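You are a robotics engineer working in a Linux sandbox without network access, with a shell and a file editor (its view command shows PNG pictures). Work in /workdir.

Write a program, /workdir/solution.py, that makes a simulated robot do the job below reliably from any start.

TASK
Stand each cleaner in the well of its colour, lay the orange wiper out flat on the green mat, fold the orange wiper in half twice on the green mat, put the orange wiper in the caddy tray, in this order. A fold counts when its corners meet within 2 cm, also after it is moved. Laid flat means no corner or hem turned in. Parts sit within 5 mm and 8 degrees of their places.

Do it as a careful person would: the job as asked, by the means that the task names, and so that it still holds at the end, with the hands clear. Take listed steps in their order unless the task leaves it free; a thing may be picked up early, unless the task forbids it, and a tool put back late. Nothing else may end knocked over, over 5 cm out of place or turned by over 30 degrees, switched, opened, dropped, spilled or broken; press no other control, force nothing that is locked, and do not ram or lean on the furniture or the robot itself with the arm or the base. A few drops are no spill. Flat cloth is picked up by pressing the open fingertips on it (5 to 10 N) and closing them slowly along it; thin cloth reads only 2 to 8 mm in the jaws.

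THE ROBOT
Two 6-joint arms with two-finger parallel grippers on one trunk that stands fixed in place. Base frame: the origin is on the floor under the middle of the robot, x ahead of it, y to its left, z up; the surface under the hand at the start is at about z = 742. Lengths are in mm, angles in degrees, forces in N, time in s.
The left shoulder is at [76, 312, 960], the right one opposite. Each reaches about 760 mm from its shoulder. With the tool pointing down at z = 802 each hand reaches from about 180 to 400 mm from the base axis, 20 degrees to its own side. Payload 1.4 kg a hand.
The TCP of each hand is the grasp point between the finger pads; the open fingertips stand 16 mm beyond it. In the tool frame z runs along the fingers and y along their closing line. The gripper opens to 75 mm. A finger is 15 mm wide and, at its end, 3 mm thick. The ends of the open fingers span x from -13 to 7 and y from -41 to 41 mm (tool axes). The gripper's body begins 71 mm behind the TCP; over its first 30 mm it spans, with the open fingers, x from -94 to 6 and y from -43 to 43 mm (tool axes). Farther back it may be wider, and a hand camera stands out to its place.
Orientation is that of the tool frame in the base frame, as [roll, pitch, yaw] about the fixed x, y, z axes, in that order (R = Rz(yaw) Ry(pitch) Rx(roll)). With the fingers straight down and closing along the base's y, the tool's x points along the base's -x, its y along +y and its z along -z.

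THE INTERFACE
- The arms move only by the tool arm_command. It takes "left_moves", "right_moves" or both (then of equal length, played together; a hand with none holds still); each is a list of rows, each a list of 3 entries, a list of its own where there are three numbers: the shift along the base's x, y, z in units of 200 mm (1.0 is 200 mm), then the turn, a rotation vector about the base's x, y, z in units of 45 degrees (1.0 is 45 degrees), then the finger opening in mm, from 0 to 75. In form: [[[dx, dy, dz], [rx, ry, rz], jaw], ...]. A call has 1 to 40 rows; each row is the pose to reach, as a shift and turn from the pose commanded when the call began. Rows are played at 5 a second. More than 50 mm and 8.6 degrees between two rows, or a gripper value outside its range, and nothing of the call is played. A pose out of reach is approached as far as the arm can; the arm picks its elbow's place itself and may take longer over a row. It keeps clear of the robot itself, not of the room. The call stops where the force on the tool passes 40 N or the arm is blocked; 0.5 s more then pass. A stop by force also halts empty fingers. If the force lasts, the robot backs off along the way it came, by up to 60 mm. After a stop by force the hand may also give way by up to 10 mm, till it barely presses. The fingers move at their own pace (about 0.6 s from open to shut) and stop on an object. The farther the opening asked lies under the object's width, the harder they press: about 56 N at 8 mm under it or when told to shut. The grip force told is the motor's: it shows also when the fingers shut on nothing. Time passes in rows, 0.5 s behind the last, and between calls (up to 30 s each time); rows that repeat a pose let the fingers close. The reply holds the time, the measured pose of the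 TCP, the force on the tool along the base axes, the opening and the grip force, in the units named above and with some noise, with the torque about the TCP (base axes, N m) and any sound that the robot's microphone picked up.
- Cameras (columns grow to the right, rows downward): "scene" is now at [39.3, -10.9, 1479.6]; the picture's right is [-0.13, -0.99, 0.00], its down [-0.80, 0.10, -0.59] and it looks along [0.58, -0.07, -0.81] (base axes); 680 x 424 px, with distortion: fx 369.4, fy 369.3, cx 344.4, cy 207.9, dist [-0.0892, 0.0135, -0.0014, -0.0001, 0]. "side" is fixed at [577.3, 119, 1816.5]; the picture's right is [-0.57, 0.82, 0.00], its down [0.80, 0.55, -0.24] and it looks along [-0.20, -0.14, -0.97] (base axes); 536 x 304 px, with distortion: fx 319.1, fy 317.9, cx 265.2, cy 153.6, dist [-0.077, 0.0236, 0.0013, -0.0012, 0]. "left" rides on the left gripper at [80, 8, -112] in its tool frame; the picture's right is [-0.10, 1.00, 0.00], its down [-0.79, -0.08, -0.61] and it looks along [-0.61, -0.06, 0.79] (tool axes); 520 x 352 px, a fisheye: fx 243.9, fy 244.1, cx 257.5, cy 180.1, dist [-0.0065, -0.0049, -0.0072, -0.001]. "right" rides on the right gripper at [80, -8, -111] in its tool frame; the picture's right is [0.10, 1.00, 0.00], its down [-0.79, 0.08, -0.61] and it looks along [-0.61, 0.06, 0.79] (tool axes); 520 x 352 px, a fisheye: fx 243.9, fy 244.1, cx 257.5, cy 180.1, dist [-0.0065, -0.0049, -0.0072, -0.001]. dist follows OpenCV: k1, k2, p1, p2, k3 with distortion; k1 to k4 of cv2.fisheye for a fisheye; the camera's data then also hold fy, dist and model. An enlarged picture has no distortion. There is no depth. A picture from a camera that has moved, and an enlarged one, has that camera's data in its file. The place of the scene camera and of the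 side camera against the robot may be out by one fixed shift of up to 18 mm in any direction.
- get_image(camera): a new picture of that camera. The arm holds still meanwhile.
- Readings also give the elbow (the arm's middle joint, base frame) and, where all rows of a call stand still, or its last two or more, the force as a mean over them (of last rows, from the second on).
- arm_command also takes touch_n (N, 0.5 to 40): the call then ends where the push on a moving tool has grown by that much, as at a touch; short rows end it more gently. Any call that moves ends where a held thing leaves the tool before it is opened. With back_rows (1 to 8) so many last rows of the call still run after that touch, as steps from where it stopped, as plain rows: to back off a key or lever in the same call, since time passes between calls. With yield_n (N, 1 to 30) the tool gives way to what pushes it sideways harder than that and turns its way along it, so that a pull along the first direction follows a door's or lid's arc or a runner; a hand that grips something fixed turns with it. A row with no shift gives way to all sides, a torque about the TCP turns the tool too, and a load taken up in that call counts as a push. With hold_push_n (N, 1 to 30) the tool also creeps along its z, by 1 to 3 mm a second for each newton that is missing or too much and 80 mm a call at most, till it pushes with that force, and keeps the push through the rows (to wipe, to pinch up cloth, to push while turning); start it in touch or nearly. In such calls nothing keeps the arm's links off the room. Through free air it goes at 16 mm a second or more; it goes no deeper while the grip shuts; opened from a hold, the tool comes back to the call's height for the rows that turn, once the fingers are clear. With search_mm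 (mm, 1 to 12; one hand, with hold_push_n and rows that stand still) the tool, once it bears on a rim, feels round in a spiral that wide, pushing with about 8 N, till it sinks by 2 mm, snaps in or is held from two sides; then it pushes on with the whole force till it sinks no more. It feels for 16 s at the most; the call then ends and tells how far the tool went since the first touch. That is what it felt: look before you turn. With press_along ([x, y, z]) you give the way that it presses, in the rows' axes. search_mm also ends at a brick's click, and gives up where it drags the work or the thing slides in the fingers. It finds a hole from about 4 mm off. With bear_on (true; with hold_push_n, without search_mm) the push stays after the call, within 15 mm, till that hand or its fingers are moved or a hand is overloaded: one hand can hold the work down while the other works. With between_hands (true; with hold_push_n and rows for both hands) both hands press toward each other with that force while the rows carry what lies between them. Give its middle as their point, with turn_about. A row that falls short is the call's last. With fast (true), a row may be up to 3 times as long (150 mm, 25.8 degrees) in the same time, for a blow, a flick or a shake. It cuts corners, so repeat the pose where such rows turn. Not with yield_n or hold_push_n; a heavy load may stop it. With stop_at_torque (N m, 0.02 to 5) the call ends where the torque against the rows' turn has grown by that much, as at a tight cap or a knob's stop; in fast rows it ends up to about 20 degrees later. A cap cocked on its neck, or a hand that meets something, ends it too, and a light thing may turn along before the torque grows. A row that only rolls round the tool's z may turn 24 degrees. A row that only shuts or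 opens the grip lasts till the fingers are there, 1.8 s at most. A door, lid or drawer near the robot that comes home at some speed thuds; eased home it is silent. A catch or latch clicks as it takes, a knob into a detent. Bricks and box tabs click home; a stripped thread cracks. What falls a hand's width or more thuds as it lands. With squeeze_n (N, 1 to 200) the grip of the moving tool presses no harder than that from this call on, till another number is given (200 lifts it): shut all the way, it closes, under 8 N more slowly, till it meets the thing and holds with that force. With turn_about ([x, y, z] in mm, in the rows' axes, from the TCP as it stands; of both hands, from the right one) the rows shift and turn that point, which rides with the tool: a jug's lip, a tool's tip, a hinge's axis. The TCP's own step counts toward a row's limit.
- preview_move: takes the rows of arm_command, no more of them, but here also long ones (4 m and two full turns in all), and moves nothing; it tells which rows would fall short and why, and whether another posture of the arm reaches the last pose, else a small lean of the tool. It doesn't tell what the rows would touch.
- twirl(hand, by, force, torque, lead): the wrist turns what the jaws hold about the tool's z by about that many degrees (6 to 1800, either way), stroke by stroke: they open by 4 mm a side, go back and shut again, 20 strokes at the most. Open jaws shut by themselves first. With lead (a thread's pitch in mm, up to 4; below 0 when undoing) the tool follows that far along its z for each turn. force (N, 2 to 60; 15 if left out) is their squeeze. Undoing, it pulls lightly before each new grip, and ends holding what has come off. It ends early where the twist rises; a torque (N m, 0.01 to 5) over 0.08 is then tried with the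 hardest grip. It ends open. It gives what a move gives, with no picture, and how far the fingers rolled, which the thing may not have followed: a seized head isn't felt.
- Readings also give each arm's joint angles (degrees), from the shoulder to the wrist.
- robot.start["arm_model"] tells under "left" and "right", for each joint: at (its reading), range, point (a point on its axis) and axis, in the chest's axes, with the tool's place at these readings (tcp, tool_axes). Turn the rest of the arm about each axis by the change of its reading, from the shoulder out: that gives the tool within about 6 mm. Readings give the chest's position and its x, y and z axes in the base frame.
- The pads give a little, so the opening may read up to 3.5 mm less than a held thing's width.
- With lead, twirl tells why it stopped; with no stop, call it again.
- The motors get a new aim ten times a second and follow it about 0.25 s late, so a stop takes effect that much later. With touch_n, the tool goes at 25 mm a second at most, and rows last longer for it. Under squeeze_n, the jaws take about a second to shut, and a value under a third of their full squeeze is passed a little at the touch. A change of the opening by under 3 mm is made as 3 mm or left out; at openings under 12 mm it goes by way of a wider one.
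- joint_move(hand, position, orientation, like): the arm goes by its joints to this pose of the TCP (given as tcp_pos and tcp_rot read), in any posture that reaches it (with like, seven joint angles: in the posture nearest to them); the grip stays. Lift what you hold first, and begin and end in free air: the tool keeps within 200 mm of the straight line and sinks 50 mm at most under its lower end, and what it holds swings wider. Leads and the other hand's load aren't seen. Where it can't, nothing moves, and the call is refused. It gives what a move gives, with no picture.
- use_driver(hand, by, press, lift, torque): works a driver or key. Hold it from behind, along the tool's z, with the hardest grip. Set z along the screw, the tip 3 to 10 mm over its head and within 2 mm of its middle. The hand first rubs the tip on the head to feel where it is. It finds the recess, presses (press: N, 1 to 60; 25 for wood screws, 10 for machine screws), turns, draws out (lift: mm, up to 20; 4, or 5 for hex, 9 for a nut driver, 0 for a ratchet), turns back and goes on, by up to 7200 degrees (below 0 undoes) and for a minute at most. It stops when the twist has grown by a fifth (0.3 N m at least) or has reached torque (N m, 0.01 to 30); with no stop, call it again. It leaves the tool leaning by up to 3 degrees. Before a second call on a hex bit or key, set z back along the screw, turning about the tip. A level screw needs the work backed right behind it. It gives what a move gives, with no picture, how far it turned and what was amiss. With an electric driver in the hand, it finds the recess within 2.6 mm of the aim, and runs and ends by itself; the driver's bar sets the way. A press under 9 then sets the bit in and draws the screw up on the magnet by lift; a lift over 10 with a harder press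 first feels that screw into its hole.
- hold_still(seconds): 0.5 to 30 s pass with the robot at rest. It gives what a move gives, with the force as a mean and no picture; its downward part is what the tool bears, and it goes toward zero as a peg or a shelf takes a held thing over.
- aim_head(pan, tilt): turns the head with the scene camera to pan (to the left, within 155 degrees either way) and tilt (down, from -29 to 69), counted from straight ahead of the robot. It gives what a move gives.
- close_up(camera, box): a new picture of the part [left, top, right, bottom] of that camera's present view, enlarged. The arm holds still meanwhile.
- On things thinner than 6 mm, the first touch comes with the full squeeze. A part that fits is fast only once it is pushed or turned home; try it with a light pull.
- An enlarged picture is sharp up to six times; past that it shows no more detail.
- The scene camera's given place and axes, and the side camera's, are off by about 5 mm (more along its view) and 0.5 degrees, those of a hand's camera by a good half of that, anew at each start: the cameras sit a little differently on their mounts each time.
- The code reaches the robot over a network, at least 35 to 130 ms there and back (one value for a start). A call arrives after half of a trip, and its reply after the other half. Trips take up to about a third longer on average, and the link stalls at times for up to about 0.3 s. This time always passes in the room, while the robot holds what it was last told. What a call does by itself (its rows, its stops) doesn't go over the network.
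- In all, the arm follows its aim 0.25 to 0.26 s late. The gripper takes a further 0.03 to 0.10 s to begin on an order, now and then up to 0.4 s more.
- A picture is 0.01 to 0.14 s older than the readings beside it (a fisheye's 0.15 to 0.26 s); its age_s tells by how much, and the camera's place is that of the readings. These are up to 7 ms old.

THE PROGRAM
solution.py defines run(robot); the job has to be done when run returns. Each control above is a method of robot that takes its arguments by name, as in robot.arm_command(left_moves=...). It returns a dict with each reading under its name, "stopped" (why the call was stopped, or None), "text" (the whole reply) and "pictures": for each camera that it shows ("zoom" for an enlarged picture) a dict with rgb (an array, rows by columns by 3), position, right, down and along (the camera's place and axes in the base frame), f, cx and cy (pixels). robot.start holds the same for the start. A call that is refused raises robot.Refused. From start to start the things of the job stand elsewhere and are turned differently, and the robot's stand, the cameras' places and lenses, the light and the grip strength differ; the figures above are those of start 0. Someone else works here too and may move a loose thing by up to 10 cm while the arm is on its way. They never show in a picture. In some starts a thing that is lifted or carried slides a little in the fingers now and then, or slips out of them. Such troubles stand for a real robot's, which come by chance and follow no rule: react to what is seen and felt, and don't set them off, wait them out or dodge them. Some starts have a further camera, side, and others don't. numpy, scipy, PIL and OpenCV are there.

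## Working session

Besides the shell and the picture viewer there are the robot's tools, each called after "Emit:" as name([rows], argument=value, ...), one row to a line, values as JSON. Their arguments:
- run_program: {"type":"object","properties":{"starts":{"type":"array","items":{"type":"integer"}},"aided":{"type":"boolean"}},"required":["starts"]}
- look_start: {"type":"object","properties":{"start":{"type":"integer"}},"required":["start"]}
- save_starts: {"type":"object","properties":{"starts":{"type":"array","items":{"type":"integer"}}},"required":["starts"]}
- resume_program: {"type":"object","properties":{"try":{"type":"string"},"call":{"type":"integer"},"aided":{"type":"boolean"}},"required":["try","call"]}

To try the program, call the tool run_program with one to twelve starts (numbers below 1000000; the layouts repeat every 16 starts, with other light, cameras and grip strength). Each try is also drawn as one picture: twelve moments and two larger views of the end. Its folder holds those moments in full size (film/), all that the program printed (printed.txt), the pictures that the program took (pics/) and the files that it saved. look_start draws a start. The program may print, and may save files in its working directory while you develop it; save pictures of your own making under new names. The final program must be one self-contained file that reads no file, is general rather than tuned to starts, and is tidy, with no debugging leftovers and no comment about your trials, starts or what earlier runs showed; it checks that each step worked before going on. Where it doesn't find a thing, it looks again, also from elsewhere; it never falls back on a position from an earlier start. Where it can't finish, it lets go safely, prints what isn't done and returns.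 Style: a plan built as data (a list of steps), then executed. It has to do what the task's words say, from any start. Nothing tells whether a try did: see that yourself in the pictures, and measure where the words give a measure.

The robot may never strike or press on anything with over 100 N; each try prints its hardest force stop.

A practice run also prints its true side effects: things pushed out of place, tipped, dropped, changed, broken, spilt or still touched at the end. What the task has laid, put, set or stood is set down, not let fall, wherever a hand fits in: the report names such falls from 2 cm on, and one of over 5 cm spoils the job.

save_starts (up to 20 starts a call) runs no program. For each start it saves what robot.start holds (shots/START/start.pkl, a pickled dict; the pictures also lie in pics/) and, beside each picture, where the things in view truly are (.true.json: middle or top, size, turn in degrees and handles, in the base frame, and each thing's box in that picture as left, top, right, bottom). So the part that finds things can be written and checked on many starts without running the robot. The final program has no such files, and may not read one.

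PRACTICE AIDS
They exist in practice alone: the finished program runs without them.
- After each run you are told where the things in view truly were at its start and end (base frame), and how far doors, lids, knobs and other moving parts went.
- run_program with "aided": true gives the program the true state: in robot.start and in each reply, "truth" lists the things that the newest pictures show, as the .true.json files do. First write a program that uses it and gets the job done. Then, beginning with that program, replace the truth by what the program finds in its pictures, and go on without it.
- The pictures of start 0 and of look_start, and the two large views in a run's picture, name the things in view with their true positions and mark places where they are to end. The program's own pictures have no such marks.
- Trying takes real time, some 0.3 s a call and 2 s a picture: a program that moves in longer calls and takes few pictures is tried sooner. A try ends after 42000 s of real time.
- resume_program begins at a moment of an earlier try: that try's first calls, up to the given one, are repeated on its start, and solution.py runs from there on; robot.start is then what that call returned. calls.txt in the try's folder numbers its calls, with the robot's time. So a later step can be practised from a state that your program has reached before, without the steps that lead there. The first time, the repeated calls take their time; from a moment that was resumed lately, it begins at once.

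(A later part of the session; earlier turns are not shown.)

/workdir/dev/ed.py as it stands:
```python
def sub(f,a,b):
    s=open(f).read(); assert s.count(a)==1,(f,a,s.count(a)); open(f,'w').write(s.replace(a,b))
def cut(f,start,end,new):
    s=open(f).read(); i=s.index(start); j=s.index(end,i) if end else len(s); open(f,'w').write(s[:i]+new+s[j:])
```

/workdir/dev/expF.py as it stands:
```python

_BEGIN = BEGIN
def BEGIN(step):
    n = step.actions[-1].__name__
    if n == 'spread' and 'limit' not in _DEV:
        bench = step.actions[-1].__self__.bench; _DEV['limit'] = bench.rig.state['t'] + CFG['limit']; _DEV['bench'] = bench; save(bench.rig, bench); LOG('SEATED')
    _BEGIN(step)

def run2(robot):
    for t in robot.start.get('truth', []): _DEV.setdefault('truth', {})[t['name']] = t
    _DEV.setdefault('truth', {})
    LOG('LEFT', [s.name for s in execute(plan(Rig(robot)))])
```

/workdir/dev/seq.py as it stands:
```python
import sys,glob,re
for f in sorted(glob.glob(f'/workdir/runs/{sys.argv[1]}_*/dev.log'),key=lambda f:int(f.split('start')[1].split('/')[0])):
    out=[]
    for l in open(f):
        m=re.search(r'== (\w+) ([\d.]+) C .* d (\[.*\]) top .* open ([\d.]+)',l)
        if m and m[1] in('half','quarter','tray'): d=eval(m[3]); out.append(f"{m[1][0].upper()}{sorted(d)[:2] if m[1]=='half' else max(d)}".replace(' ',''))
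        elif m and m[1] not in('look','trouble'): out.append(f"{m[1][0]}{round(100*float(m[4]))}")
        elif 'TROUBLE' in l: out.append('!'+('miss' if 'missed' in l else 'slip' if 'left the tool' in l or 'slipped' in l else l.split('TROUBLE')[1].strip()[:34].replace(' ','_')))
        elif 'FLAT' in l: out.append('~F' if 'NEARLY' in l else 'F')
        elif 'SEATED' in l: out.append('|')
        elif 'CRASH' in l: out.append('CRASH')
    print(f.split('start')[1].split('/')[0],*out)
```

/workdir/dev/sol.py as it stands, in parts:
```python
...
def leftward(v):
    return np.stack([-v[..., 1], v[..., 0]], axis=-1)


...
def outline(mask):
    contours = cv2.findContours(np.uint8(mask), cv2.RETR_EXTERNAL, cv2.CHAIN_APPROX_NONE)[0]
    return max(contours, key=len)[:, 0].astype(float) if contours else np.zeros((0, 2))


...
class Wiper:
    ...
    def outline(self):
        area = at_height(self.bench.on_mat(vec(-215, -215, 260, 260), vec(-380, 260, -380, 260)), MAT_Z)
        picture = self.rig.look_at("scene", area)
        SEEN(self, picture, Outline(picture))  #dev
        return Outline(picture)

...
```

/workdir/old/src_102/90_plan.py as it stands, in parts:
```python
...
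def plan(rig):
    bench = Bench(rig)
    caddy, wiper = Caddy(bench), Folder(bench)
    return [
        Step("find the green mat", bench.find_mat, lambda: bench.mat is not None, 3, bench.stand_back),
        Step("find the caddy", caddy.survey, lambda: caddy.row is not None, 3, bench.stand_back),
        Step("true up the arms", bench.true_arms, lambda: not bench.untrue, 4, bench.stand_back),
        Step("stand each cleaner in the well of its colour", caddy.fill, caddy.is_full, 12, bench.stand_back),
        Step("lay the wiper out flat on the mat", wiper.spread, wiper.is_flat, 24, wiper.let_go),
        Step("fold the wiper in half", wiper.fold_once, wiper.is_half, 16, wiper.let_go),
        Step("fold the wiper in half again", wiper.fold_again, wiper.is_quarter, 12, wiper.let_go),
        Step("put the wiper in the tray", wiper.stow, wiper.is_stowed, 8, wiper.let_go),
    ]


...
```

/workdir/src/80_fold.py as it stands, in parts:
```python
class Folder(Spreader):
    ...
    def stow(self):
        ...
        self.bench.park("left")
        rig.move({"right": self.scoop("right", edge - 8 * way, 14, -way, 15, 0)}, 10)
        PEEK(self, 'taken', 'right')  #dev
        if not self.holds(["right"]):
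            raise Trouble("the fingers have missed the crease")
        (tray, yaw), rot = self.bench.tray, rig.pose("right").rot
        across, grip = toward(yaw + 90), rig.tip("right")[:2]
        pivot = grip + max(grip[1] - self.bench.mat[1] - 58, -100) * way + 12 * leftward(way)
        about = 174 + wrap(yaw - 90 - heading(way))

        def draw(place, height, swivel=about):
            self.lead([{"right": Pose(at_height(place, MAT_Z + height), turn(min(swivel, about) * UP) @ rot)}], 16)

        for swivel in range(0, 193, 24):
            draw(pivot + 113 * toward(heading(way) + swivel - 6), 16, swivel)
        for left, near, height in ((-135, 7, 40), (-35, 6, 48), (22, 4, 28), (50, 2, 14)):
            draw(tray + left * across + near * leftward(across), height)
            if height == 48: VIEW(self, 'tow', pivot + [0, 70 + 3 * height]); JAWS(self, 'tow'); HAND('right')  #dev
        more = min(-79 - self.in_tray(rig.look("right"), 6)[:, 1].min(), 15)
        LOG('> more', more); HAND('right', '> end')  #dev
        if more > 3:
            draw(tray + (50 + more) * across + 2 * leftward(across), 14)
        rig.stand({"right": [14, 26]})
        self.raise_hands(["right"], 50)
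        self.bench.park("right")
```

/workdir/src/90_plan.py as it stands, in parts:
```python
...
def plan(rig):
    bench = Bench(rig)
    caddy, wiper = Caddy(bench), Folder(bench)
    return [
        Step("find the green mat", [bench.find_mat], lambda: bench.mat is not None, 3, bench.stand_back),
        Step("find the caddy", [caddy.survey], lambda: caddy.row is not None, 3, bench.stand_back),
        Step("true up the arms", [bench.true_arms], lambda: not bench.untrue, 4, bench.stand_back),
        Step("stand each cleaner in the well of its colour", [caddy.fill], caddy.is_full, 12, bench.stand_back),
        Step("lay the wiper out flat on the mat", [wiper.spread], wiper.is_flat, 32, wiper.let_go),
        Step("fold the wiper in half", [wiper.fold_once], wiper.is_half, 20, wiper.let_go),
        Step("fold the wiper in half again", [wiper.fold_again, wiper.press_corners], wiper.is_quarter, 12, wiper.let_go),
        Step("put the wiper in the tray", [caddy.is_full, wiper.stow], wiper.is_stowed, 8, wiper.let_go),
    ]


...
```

View /workdir/v/m.png

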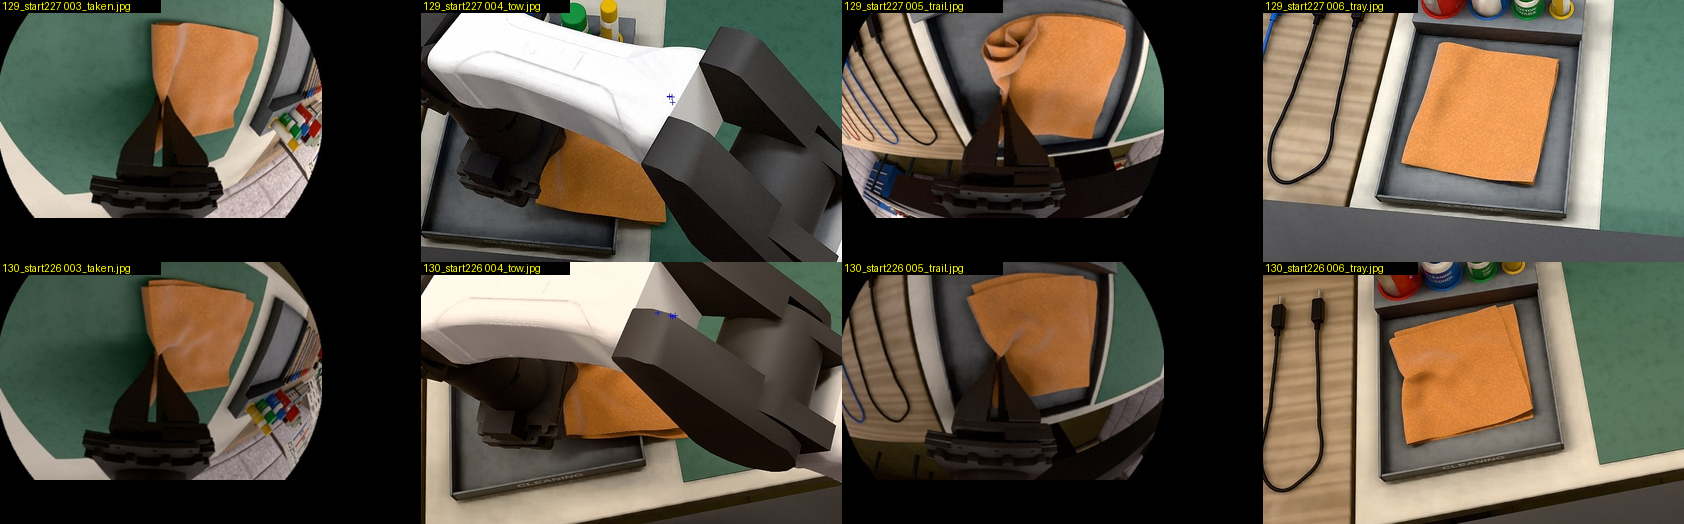

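```bash
cd /workdir; cat > dev/e1.py <<'E'
from ed import *
f='src/80_fold.py'
sub(f, "about = 174 +", "about = 169 +")
sub(f, "((-135, 7, 40), (-35, 6, 48), (22, 4, 28), (50, 2, 14))", "((-135, 8, 40), (-35, 7, 48), (22, 5, 28), (50, 3, 14))")
sub(f, "across + 2 * leftward(across), 14)", "across + 3 * leftward(across), 14)")
sub(f, "min(-79 - self", "min(-81 - self")
E
PYTHONPATH=dev python dev/e1.py; cd dev; python seq.py 100 102 107 116 | grep -A1 -E "183|199|215|231" | grep -E "183|199|215|231" | sed -E 's/( ![a-z_:,]+)\1+/\1*/g' | cut -c1-700; cd ..; cat src/70_spread.py
```

```text
class Spreader(Wiper):
    """Opening the crumpled wiper and laying it out flat."""

    HEM = (0, 2.5, 1.5)  # a held hem bends over the fingertips, but buckles if the hand leans or swivels
    INSET = 22  # a hem is held this far from its corners

    def __init__(self, bench):
        super().__init__(bench)
        self.last_held = []  # where the hands have left it
        self.shares = [0.0]  # how open it lay before each move since the last drag
        self.mishaps, self.top_only = 0, False
        self.laid, self.stroked = False, 0
        self.wear = 0  # how often it has been pinched when nearly flat; each pinch leaves a crease

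    def target(self):
        """The place on the mat for the flat wiper, where both hands can work on it."""
        y = self.bench.mat[1]
        return vec(np.interp(y, (-245, -150), (384, 392)), np.clip(-110, y - 25, y + 33))

    def drag(self, shape):
        """Lift the wiper by one end and draw it across the mat, so that a corner trails behind."""
        rig, (_, y) = self.rig, self.bench.mat
        free = (np.min([length(shape.points - place) for place in self.last_held], axis=0) if self.last_held
                else length(shape.points - shape.middle) - 0.5 * np.maximum(shape.points[:, 0] - shape.middle[0], 0))
        k = np.argmax(free + 0.3 * np.clip(shape.bend, 0, 90) - 2 * np.maximum(215 - shape.points[:, 0], 0)
                      - 2 * np.maximum(shape.points[:, 1] - y - 170, 0))
        hold = Hold(shape[k] + (45 if shape.turning(5)[k] > 50 else 22) * shape.inward(k), heading(shape.inward(k)) - 90, 60)
        if not self.pinch(self.stances({"right": hold})):
            self.last_held = [hold.spot]
            raise Trouble("the fingers have missed the wiper")
        way = 1 if len(self.last_held) == 1 and self.last_held[0][1] < y - 200 else -1
        lane = y - 75 + (np.clip(-130 - y, 0, 80) if way < 0 else 0)
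        path = [at_height(rig.tip("right"), 950)] + [vec(345, lane + way * along, MAT_Z + height) for along, height in
                                                     ((-245, 420), (-135, 365), (232, 40), (245, 18))]
        legs = [{"right": Pose(tip, tool(azimuth_of(rig.pose("right")), 0))} for tip in path]
        self.lead(legs[:2], 36)
        self.lead(legs[2:], 36)
        self.last_held = [rig.tip("right")[:2]]
        self.let_go(["right"])

    def hold_at(self, shape, k, end, way):
        """How to take, at point k, the stretch of the outline that runs from there one way to another point."""
        square, play, bend = heading(shape[end] - shape[k]) + 90 * way, 10 if shape.share > 0.62 else 25, shape.bend[k]
        along = min(self.INSET, max(32, length(shape[end] - shape[k]) / 2 - 65))
        k += way * (int(along / 2) if bend > 40 else 12 if bend < -10 else 0)
        inward = square + np.clip(wrap(heading(shape[k + 16 * way] - shape[k]) + 90 * way - square), -play, play)
        if self.top_only and bend < 115:
            return Hold(shape[k] + 34 * toward(inward), inward - 90, 25, 52, sweep=1)
        spot = shape[k] + 14 * toward(inward)
        return Hold(spot + [np.clip(240 - spot[0], 0, 16), 0], inward - 90, play, 52, sweep=1, roll=3)

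    def hems(self, shape):
        """Stretches of the outline that may be one hem, as worth, first point, last point and way; the best first."""
        def freedom(k):
            return min([240] + [length(shape[k] - place) for place in self.last_held])

        def plain(k, end, way):
            return np.take(shape.plain, k + way * np.arange(way * (end - k) % len(shape.plain) + 1), mode="wrap").mean()

        found = []
        for (k, flaw), way in itertools.product(shape.corners(), (1, -1)):
            end, worth = shape.straight_from(k, way)
            skew = abs(wrap(heading(shape[end] - shape[k]) - 90, 180))
            found.append((0.25 * worth + 0.12 * freedom(k) + 0.08 * freedom(end) + 0.25 * min(freedom(k) + freedom(end) - 200, 0)
                          + 70 * plain(k, end, way) + 20 * plain(k - 20, k + 20, 1) - flaw - 0.15 * skew, k, end, way))
        if shape.share > 0.62:
            ends = shape.ends(0)
            sides = shape[np.roll(ends, -1)] - shape[ends]
            for k, end, side, opposite in zip(ends, np.roll(ends, -1), sides, np.roll(sides, 2, axis=0)):
                found.append((length(side - opposite) / 2 - 0.2 * abs(wrap(heading(side) + 90))
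                              + 0.5 * min(max(freedom(k), freedom(end)), 180), k, end, 1))
        return sorted(found, reverse=True)

    def pair(self, shape):
        """Stances at both ends of a hem that the hands can get at squarely, or None."""
        best = 45, None
        for worth, k, end, way in self.hems(shape):
            holds = dict(zip(HANDS, sorted([self.hold_at(shape, k, end, way), self.hold_at(shape, end, k, -way)],
                                           key=lambda hold: -hold.spot @ toward(115))))
            left, span = holds["left"], holds["right"].spot - holds["left"].spot
            way = 1 if toward(left.azimuth) @ span > 0 else -1
            holds["left"] = left._replace(azimuth=left.azimuth + 90 - 90 * way, sweep=way, period=360)
            if worth > best[0] and length(span) > 95:
                with contextlib.suppress(Trouble):
                    stances = self.stances(holds)
                    worth -= sum(0.6 * max(abs(wrap(azimuth_of(stances[hand].pose) - hold.azimuth, hold.period)) - hold.play, 0)
                                 for hand, hold in holds.items())
                    if worth > best[0]:
                        best = worth, stances
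        if best[1]: LOG('PAIR', best[0]); MARK([tip_of(s.pose)[:2] for s in best[1].values()])  #dev
        return best[1]

    def stretch(self):
        """Draw the hands apart till the cloth between them is taut; tell how far apart they are then."""
        rig = self.rig
        for rows in (8, 20, 20):
            before = rig.tip("right")
            rig.stand({"right": [0] * rows}, hold_push_n=3, press_along=unit(at_height(before - rig.tip("left"), 0)).tolist())
            gap = length(rig.tip("right") - rig.tip("left"))
            LOG('stretch', length(rig.tip("right") - before), 'gap', gap)  #dev
            if not self.holds():
                raise Trouble("the wiper has slipped out of the fingers")
            if length(rig.tip("right") - before) < 2.2 * rows or gap > 380:
                break
        return gap

    def lay(self, stances):
        """Take the wiper up with both hands, let it hang open and draw it onto the mat, away from the robot."""
        rig, target = self.rig, self.target()
        if not self.pinch(stances):
            raise Trouble("the fingers have missed the wiper")
        span = rig.tip("left") - rig.tip("right")
        azimuths = {hand: azimuth_of(rig.pose(hand)) + wrap(90 - heading(span)) for hand in HANDS}
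        leans = {hand: lean_of(rig.pose(hand)) for hand in HANDS}
        square = {"left": -88, "right": 88 if azimuths["right"] > -10 else -88}

        def leg(x, height, tilt=0, over=0.7):
            """A hand that gripped askew has to be askew the other way when the wiper has turned over."""
            y = target[1] + max(132 - self.INSET - gap / 2, 0)
            skews = {hand: over * np.clip(wrap(azimuths[hand] - 90, 180), -30, 30) for hand in HANDS}
            return {hand: Pose(vec(x, y + SIDE[hand] * gap / 2, MAT_Z + height),
                               turn([0, tilt, 0]) @ tool(square[hand] - skews[hand], leans[hand]))
                    for hand in HANDS}

        def drop():
            return np.hypot(258, max(304 - 2 * self.INSET - gap, 0))

        gap = length(span) - 3
        self.lead([{hand: Pose(at_height(rig.tip(hand), MAT_Z + 120), rig.pose(hand).rot) for hand in HANDS},
                   leg(330, drop() + 40, over=0)], 36, self.HEM)
        if gap < WIPER_SIZE - 16 - 2 * self.INSET:
            gap = self.stretch() - 5
        JAWS(self, 'hang')  #dev
        end = target[0] + (108 if gap < 280 else 60)
        self.lead([leg(205, drop() + 15, over=0)], 25, self.HEM)
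        rig.wait(0.8)
        CURTAIN(self, 'near')  #dev
        self.lead([leg(250, drop() - 15, over=0), leg(end - 14, 45, 10), leg(end, 14, 5)], 26, self.HEM)
        CURTAIN(self, 'low')  #dev
        self.last_held = [rig.tip(hand)[:2] for hand in HANDS]
        self.leave_hem(lambda ahead, *more: leg(end + ahead, *more))
        uncurled = self.uncurl()
        self.bench.park(*HANDS)
        self.laid, self.stroked = uncurled or self.wear > 6, 0

    def leave_hem(self, leg):
        """Let the pinched hem spring up and push it open; the right hand takes it anew as it stands."""
        self.rig.stand(dict.fromkeys(HANDS, [12, 24]))
        self.lead([leg(18, 11)], 10)
        self.rig.stand({"right": [16, 8, 0, 0]})
        self.lead([{**leg(46, height, -8), "right": leg(18, 11)["right"]} for height in (6, 50)], 10)

    def uncurl(self):
        """The pinch has creased the hem, so that it would curl up. Bend it the other way, and smooth it outward."""
        rig = self.rig
        spot, rot = rig.tip("right")[:2], rig.pose("right").rot

        def leg(back, height, tilt):
            slant = 18 * (back > 0)
            return {"right": Pose(at_height(spot - back * toward(-slant), MAT_Z + height),
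                                  turn(-slant * back / 50 * UP) @ turn([0, tilt, 0]) @ rot)}

        LOG('REGRIP', rig.width('right'))  #dev
        held = self.holds(["right"])
        if held:
            self.lead([leg(16, 28, 0), leg(46, 48, 10), leg(76, 42, 22), leg(100, 8, 32)], 20, self.HEM)
            self.lead([leg(84, 32, 20), leg(60, 44, 10), leg(30, 38, 8), leg(-4, 16, 8)], 20, self.HEM)
        rig.stand({"right": [12, 24]})
        self.lead([leg(-28, 8, -8), leg(-28, 50, -8)], 10)
        return held

    def strokes(self, shape):
        """A hand, its stance and its run-up for each blunt corner of a nearly flat wiper.

        A corner that is turned in lies on top at the far hem, where it can be stroked open, but below at the near one.
        The far right corner is left alone: it would stay bent, and it is the one that ends uppermost."""
        corners, found = shape.quad(0), []
        near, far = (((10, 18), (7, 60)), ((0, 0), (9, 60)), ((0, 0), (0, 0)))[min(self.stroked, 2)]
        for corner, (least, most), hands in zip(corners, (near, (0, 0), far, near), (HANDS[::-1], HANDS[::-1], HANDS, HANDS)):
            gaps, diagonal = length(shape.points - corner), unit(corners.mean(axis=0) - corner)
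            inward = unit(shape.points[gaps < gaps.min() + 2].mean(axis=0) - corner + max(25 - gaps.min(), 0) * diagonal)
            hold = Hold(corner + 31 * inward, heading(inward) - 90, 12, 74, sweep=1, roll=-1.5)
            if self.laid and least < gaps.min() < most and shape.share > 0.86:
                found += [(hand, stance, vec(max(2 * gaps.min() - 40, 0) * inward, 0))
                          for hand in hands if (stance := self.stance(hand, hold))][:1]
        return found

    def stroke(self, hand, stance, run_up):
        """Hold the wiper down with one finger, and smooth a corner outward with the other."""
        rig = self.rig
        self.hover({hand: Stance(shifted(stance.pose, 0.86 * stance.shift + run_up), 10, 0)}, 16)
        self.press([hand], 5)
        HAND(hand, f'stroke {tip_of(stance.pose) + .86 * stance.shift}')  #dev
        shares = np.minimum(np.arange(1, 11) / 8, 1)
        self.bear({hand: [shifted(rig.reading(hand), -0.86 * share * stance.shift) for share in shares]}, 5,
                  {hand: 10 + shares * (stance.opening - 10)})
        rig.try_move({hand: [shifted(rig.pose(hand), shift) for shift in (6 * UP, 6 * UP - run_up, 45 * UP - run_up)]}, 10)
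        PEEK(self, 'stroked', hand)  #dev
        self.bench.park(hand)

    def is_flat(self, shape=None):
        shape = shape or self.outline()
        corners = shape.quad(0)
        hems = np.roll(corners, -1, axis=0) - corners
        cuts = length(shape.nearest(corners) - corners)
        LOG('sides', length(hems), 'cuts', cuts, 'wear', self.wear, self.laid)  #dev
        return (self.laid and shape.share > max(0.958 - 0.003 * self.wear, 0.935)
                and all(cuts < np.minimum(vec(9, 7, 7.5, 9.5) + self.wear * vec(0.25, 0.6, 0.25, 1), 16))
                and abs(heading(hems[0] - hems[2])) < 15 and abs(shape.points - self.bench.mat).max() < MAT_SIZE / 2 + 25
                and not self.strokes(shape))

    def open_up(self, shape):
        """Make one move that brings the wiper nearer to lying flat."""
        LIMIT(self)  #dev
        strokes = self.strokes(shape)
        self.stroked += 1
        if strokes:
            TAG('stroke')  #dev
            for stroke in strokes:
                self.stroke(*stroke)
            return
        # A finger that comes from outside takes all layers. Where the wiper lies double, or where that got no
        # farther, both fingers come down on the top layer.
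        stuck = not self.top_only and shape.share < min(self.shares[-1] + 0.05, 0.82)
        self.top_only = len(self.last_held) == 2 and (stuck or 0.42 < shape.share < 0.56)
        LOG('top only', self.top_only)  #dev
        patience = 3 if shape.share < 0.42 else 20
        stalled = len(self.shares) > patience and shape.share < self.shares[-patience] + 0.05
        stances = self.last_held and not stalled and self.mishaps < (5 if shape.share > 0.7 else 2) and self.pair(shape)
        TAG('lay' if stances else 'drag')  #dev
        self.mishaps, self.laid = self.mishaps + 1, False
        if stances:
            self.lay(stances)
        else:
            self.drag(shape)
            self.shares = []
        self.shares.append(shape.share)
        self.wear += shape.share > 0.87
        self.mishaps = 0

    def spread(self):
        for _ in range(12):
            shape = self.outline()
            if self.is_flat(shape):
                return
            self.open_up(shape)
```

```bash
cd /workdir/dev; for r in 099 100 102 107 116; do python seq.py $r | sed -E 's/( ![a-z_:,]+)\1+/\1*/g' | grep -E "^[^ ]*(183|199|215|231)" | cut -c1-600; done; grep -E "sides|half\?|quarter\?|== half" ../runs/116_start231/dev.log | cut -d']' -f2- | sed -E 's/sides \[[^]]*\]//' | cut -c1-110 | tail -60
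```

```text
183 d45 l71 l97 l87 l96 s96 l89 l97 F H[4,36] s30 Q35 d40 l47 l41 !a_move_ended_early:_the_left_hand_* d26 CRASH
199 | d42 l39 l62 l88 l91 l88 l89 l87 l90 l93 l97 l90 l90 l89 s88 l89 s89 l95 l89 l86 l90 l88 s88 l90 l97 l90 l88 l97 l88 l88 l91 l88 l90 CRASH
215 | d56 d40 l81 !miss* d38 l49 l72 l87 l92 l91 l87 l88 l96 s96 l89 l96 s97 l88 l88 l87 l92 l89 l91 s97 F H[3,11] s29 Q28 T24
231 | d41 l73 l97 s97 l88 l90 l89 l90 l89 l89 l89 l98 s98 l88 !a_hand_has_met_something:_stopped_ l89 l89 s89 l94 F H[6,23] l80 l94 F H[2,21] s28 u28 Q43 d25 d25 d48 l58 l95 s95 l90 l96 l87 l97 l85 !slip l88 l91 s91 l95 s95 F H[7,12] l83 l86 l95 l87 s87 l85 l85 l87 s87 l88 l94 l89 l87 l92 s92 d34 l42 l45 l31 d34 l38 l39 l72 l81 l83 l86 l86 l83 l74 CRASH
 half? [144.9 175.7 183.4 138.3] [ 2.8  1.2 48.4  8.5]
  cuts [ 2.9  1.3 47.8  8.4] wear 11 False
  cuts [ 2.8  1.2 48.2  8.6] wear 11 False
  cuts [51.1 19.9 10.7  2.9] wear 11 False
  cuts [25.4  7.  12.8 29.1] wear 11 False
  cuts [32.4 10.  87.3  4.8] wear 11 False
  cuts [16.6  0.2 12.7  2.3] wear 11 True
  cuts [19.8 10.9  9.  14.7] wear 11 True
  cuts [21.2 12.3  3.9 11.5] wear 11 True
  cuts [20.5 11.4  1.8  6.5] wear 12 True
  cuts [23.3 14.7  6.2  1.8] wear 13 True
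  cuts [23.  11.9  1.   8.3] wear 14 True
  cuts [22.8 11.8  5.6  4.3] wear 14 True
  cuts [ 9.7  6.8  0.5 10.7] wear 15 True
  cuts [30.2  1.7  4.4  2.4] wear 15 False
  cuts [30.1  1.6  4.2  2.1] wear 15 False
  cuts [7.8 2.3 0.7 9.9] wear 16 True
  cuts [17.7  1.   1.9  3.3] wear 16 True
  cuts [7.9 1.  1.9 4. ] wear 16 True
  cuts [11.8  1.3  7.   6.6] wear 17 True
  cuts [ 9.  12.5  1.4  6.7] wear 17 True
  cuts [ 9.  12.7  1.4  6.7] wear 17 True
 == half 0.487 C [[287, -14, 757], [283, -21, 767], [268, -309, 754], [270, -303, 751]] d [12, 288, 7, 289, 29
 half? [153.3 293.4 139.9 295.7] [12.3  0.5  0.9 11.9]
 half? [148.1 291.6 140.6 296.2] [14.5  1.1  0.7 10.7]
  cuts [14.4  1.3  0.8 10.7] wear 17 False
  cuts [14.2  0.7  1.  11.4] wear 17 False
  cuts [12.7  0.8  0.5  4.1] wear 17 True
  cuts [ 7.7  2.2  2.2 11.3] wear 17 True
  cuts [21.  11.7  5.6  5.7] wear 17 True
  cuts [33.   5.8  0.6 10.3] wear 18 True
  cuts [33.9  5.4  1.3  8.2] wear 18 True
  cuts [15.1  1.5  2.8 18.7] wear 18 True
  cuts [12.9 18.4  0.5 12.4] wear 18 True
  cuts [14.9  1.2  3.4 12.3] wear 18 True
  cuts [ 0.8  1.   4.1 10.1] wear 18 True
  cuts [6.8 1.3 1.  9.1] wear 18 True
  cuts [40.8  2.7  4.3  6.7] wear 18 True
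  cuts [4.6 1.1 1.  9.3] wear 19 True
  cuts [4.5 0.5 0.2 9.6] wear 19 True
  cuts [4.4 0.4 0.2 9.7] wear 19 True
  cuts [39.8  0.4  2.7  5.6] wear 20 True
  cuts [28.3 20.9  6.1 10.5] wear 21 True
  cuts [29.2 21.   6.3  7.6] wear 21 True
  cuts [20.4  4.7  3.2 81.3] wear 22 False
  cuts [ 4.7  6.9  6.8 23.1] wear 22 True
  cuts [45.5  8.9 10.3  5.4] wear 22 True
  cuts [11.4 14.5  5.1  5.6] wear 22 True
  cuts [16.4 68.6 11.8 18. ] wear 22 False
  cuts [ 0.3 19.  25.4  1.1] wear 22 True
  cuts [53.1  7.1  8.1 49.9] wear 22 True
  cuts [37.   7.9 10.9  2.7] wear 22 True
  cuts [10.1 33.7  8.4 16.5] wear 22 True
  cuts [10.3 33.9  8.4 16.3] wear 22 True
  cuts [10.3 34.1  8.3 16.4] wear 22 True
  cuts [25.2 11.7  8.3  4.9] wear 22 True
  cuts [ 5.1  5.1  8.  11.1] wear 22 True
  cuts [11.8  1.6 11.5  5.6] wear 22 True
  cuts [6.8 2.7 3.6 9.3] wear 22 True
  cuts [7.4 1.6 2.7 4.7] wear 22 True
```

```bash
cd /workdir; cat > dev/e1.py <<'E'
from ed import *
f='src/70_spread.py'
sub(f, "        for _ in range(12):\n            shape = self.outline()", "        for _ in self.rounds:\n            shape = self.outline()")
sub(f, "        self.mishaps, self.top_only = 0, False\n", "        self.rounds = iter(range(64))  # for all tries together\n        self.mishaps, self.top_only = 0, False\n")
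f='src/90_plan.py'
sub(f, "wiper.is_flat, 32,", "wiper.is_flat, 24,")
E
PYTHONPATH=dev python dev/e1.py; ./build.sh dev/devtools.py dev/setup.py dev/expF.py; cd /tmp/dry;  python k.py stow press 2>&1 | grep -v "^\[" | cut -c1-120 | grep -v "^(" | tail -12
```

```text
   press 26 s cpu 1 room/clear/gap/limb/tilt [ 15  42  99  99 -10]     
   stow 60 s cpu 2 room/clear/gap/limb/tilt [  8  15  72  70 -55]     r[ 350 -120  783]
   press 28 s cpu 1 room/clear/gap/limb/tilt [ 12  25  99  99 -10]     
   stow 59 s cpu 2 room/clear/gap/limb/tilt [  9   6  72  79 -55]  r[340 144 755]   r[ 350 -243  783]
   press 27 s cpu 1 room/clear/gap/limb/tilt [ 12  29  99  99 -10]     
   stow 60 s cpu 2 room/clear/gap/limb/tilt [ -2   7  72  79 -55] r[290 144 805] r[290 144 755]   r[ 350 -243  783]
   press 26 s cpu 1 room/clear/gap/limb/tilt [ 15  39  99  99 -10]     
   stow 60 s cpu 2 room/clear/gap/limb/tilt [  9  10  72  70 -55]  r[290 344 755]   r[350 -70 783]
   press 27 s cpu 1 room/clear/gap/limb/tilt [ 15  35  99  99 -10]     
   stow 60 s cpu 3 room/clear/gap/limb/tilt [  8  12  72  81 -55]     r[ 350 -200  804]
   press 27 s cpu 1 room/clear/gap/limb/tilt [ 15  42  99  99 -10]     
   stow 59 s cpu 2 room/clear/gap/limb/tilt [  9  13  72  81 -55]     r[ 350 -170  803]
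```

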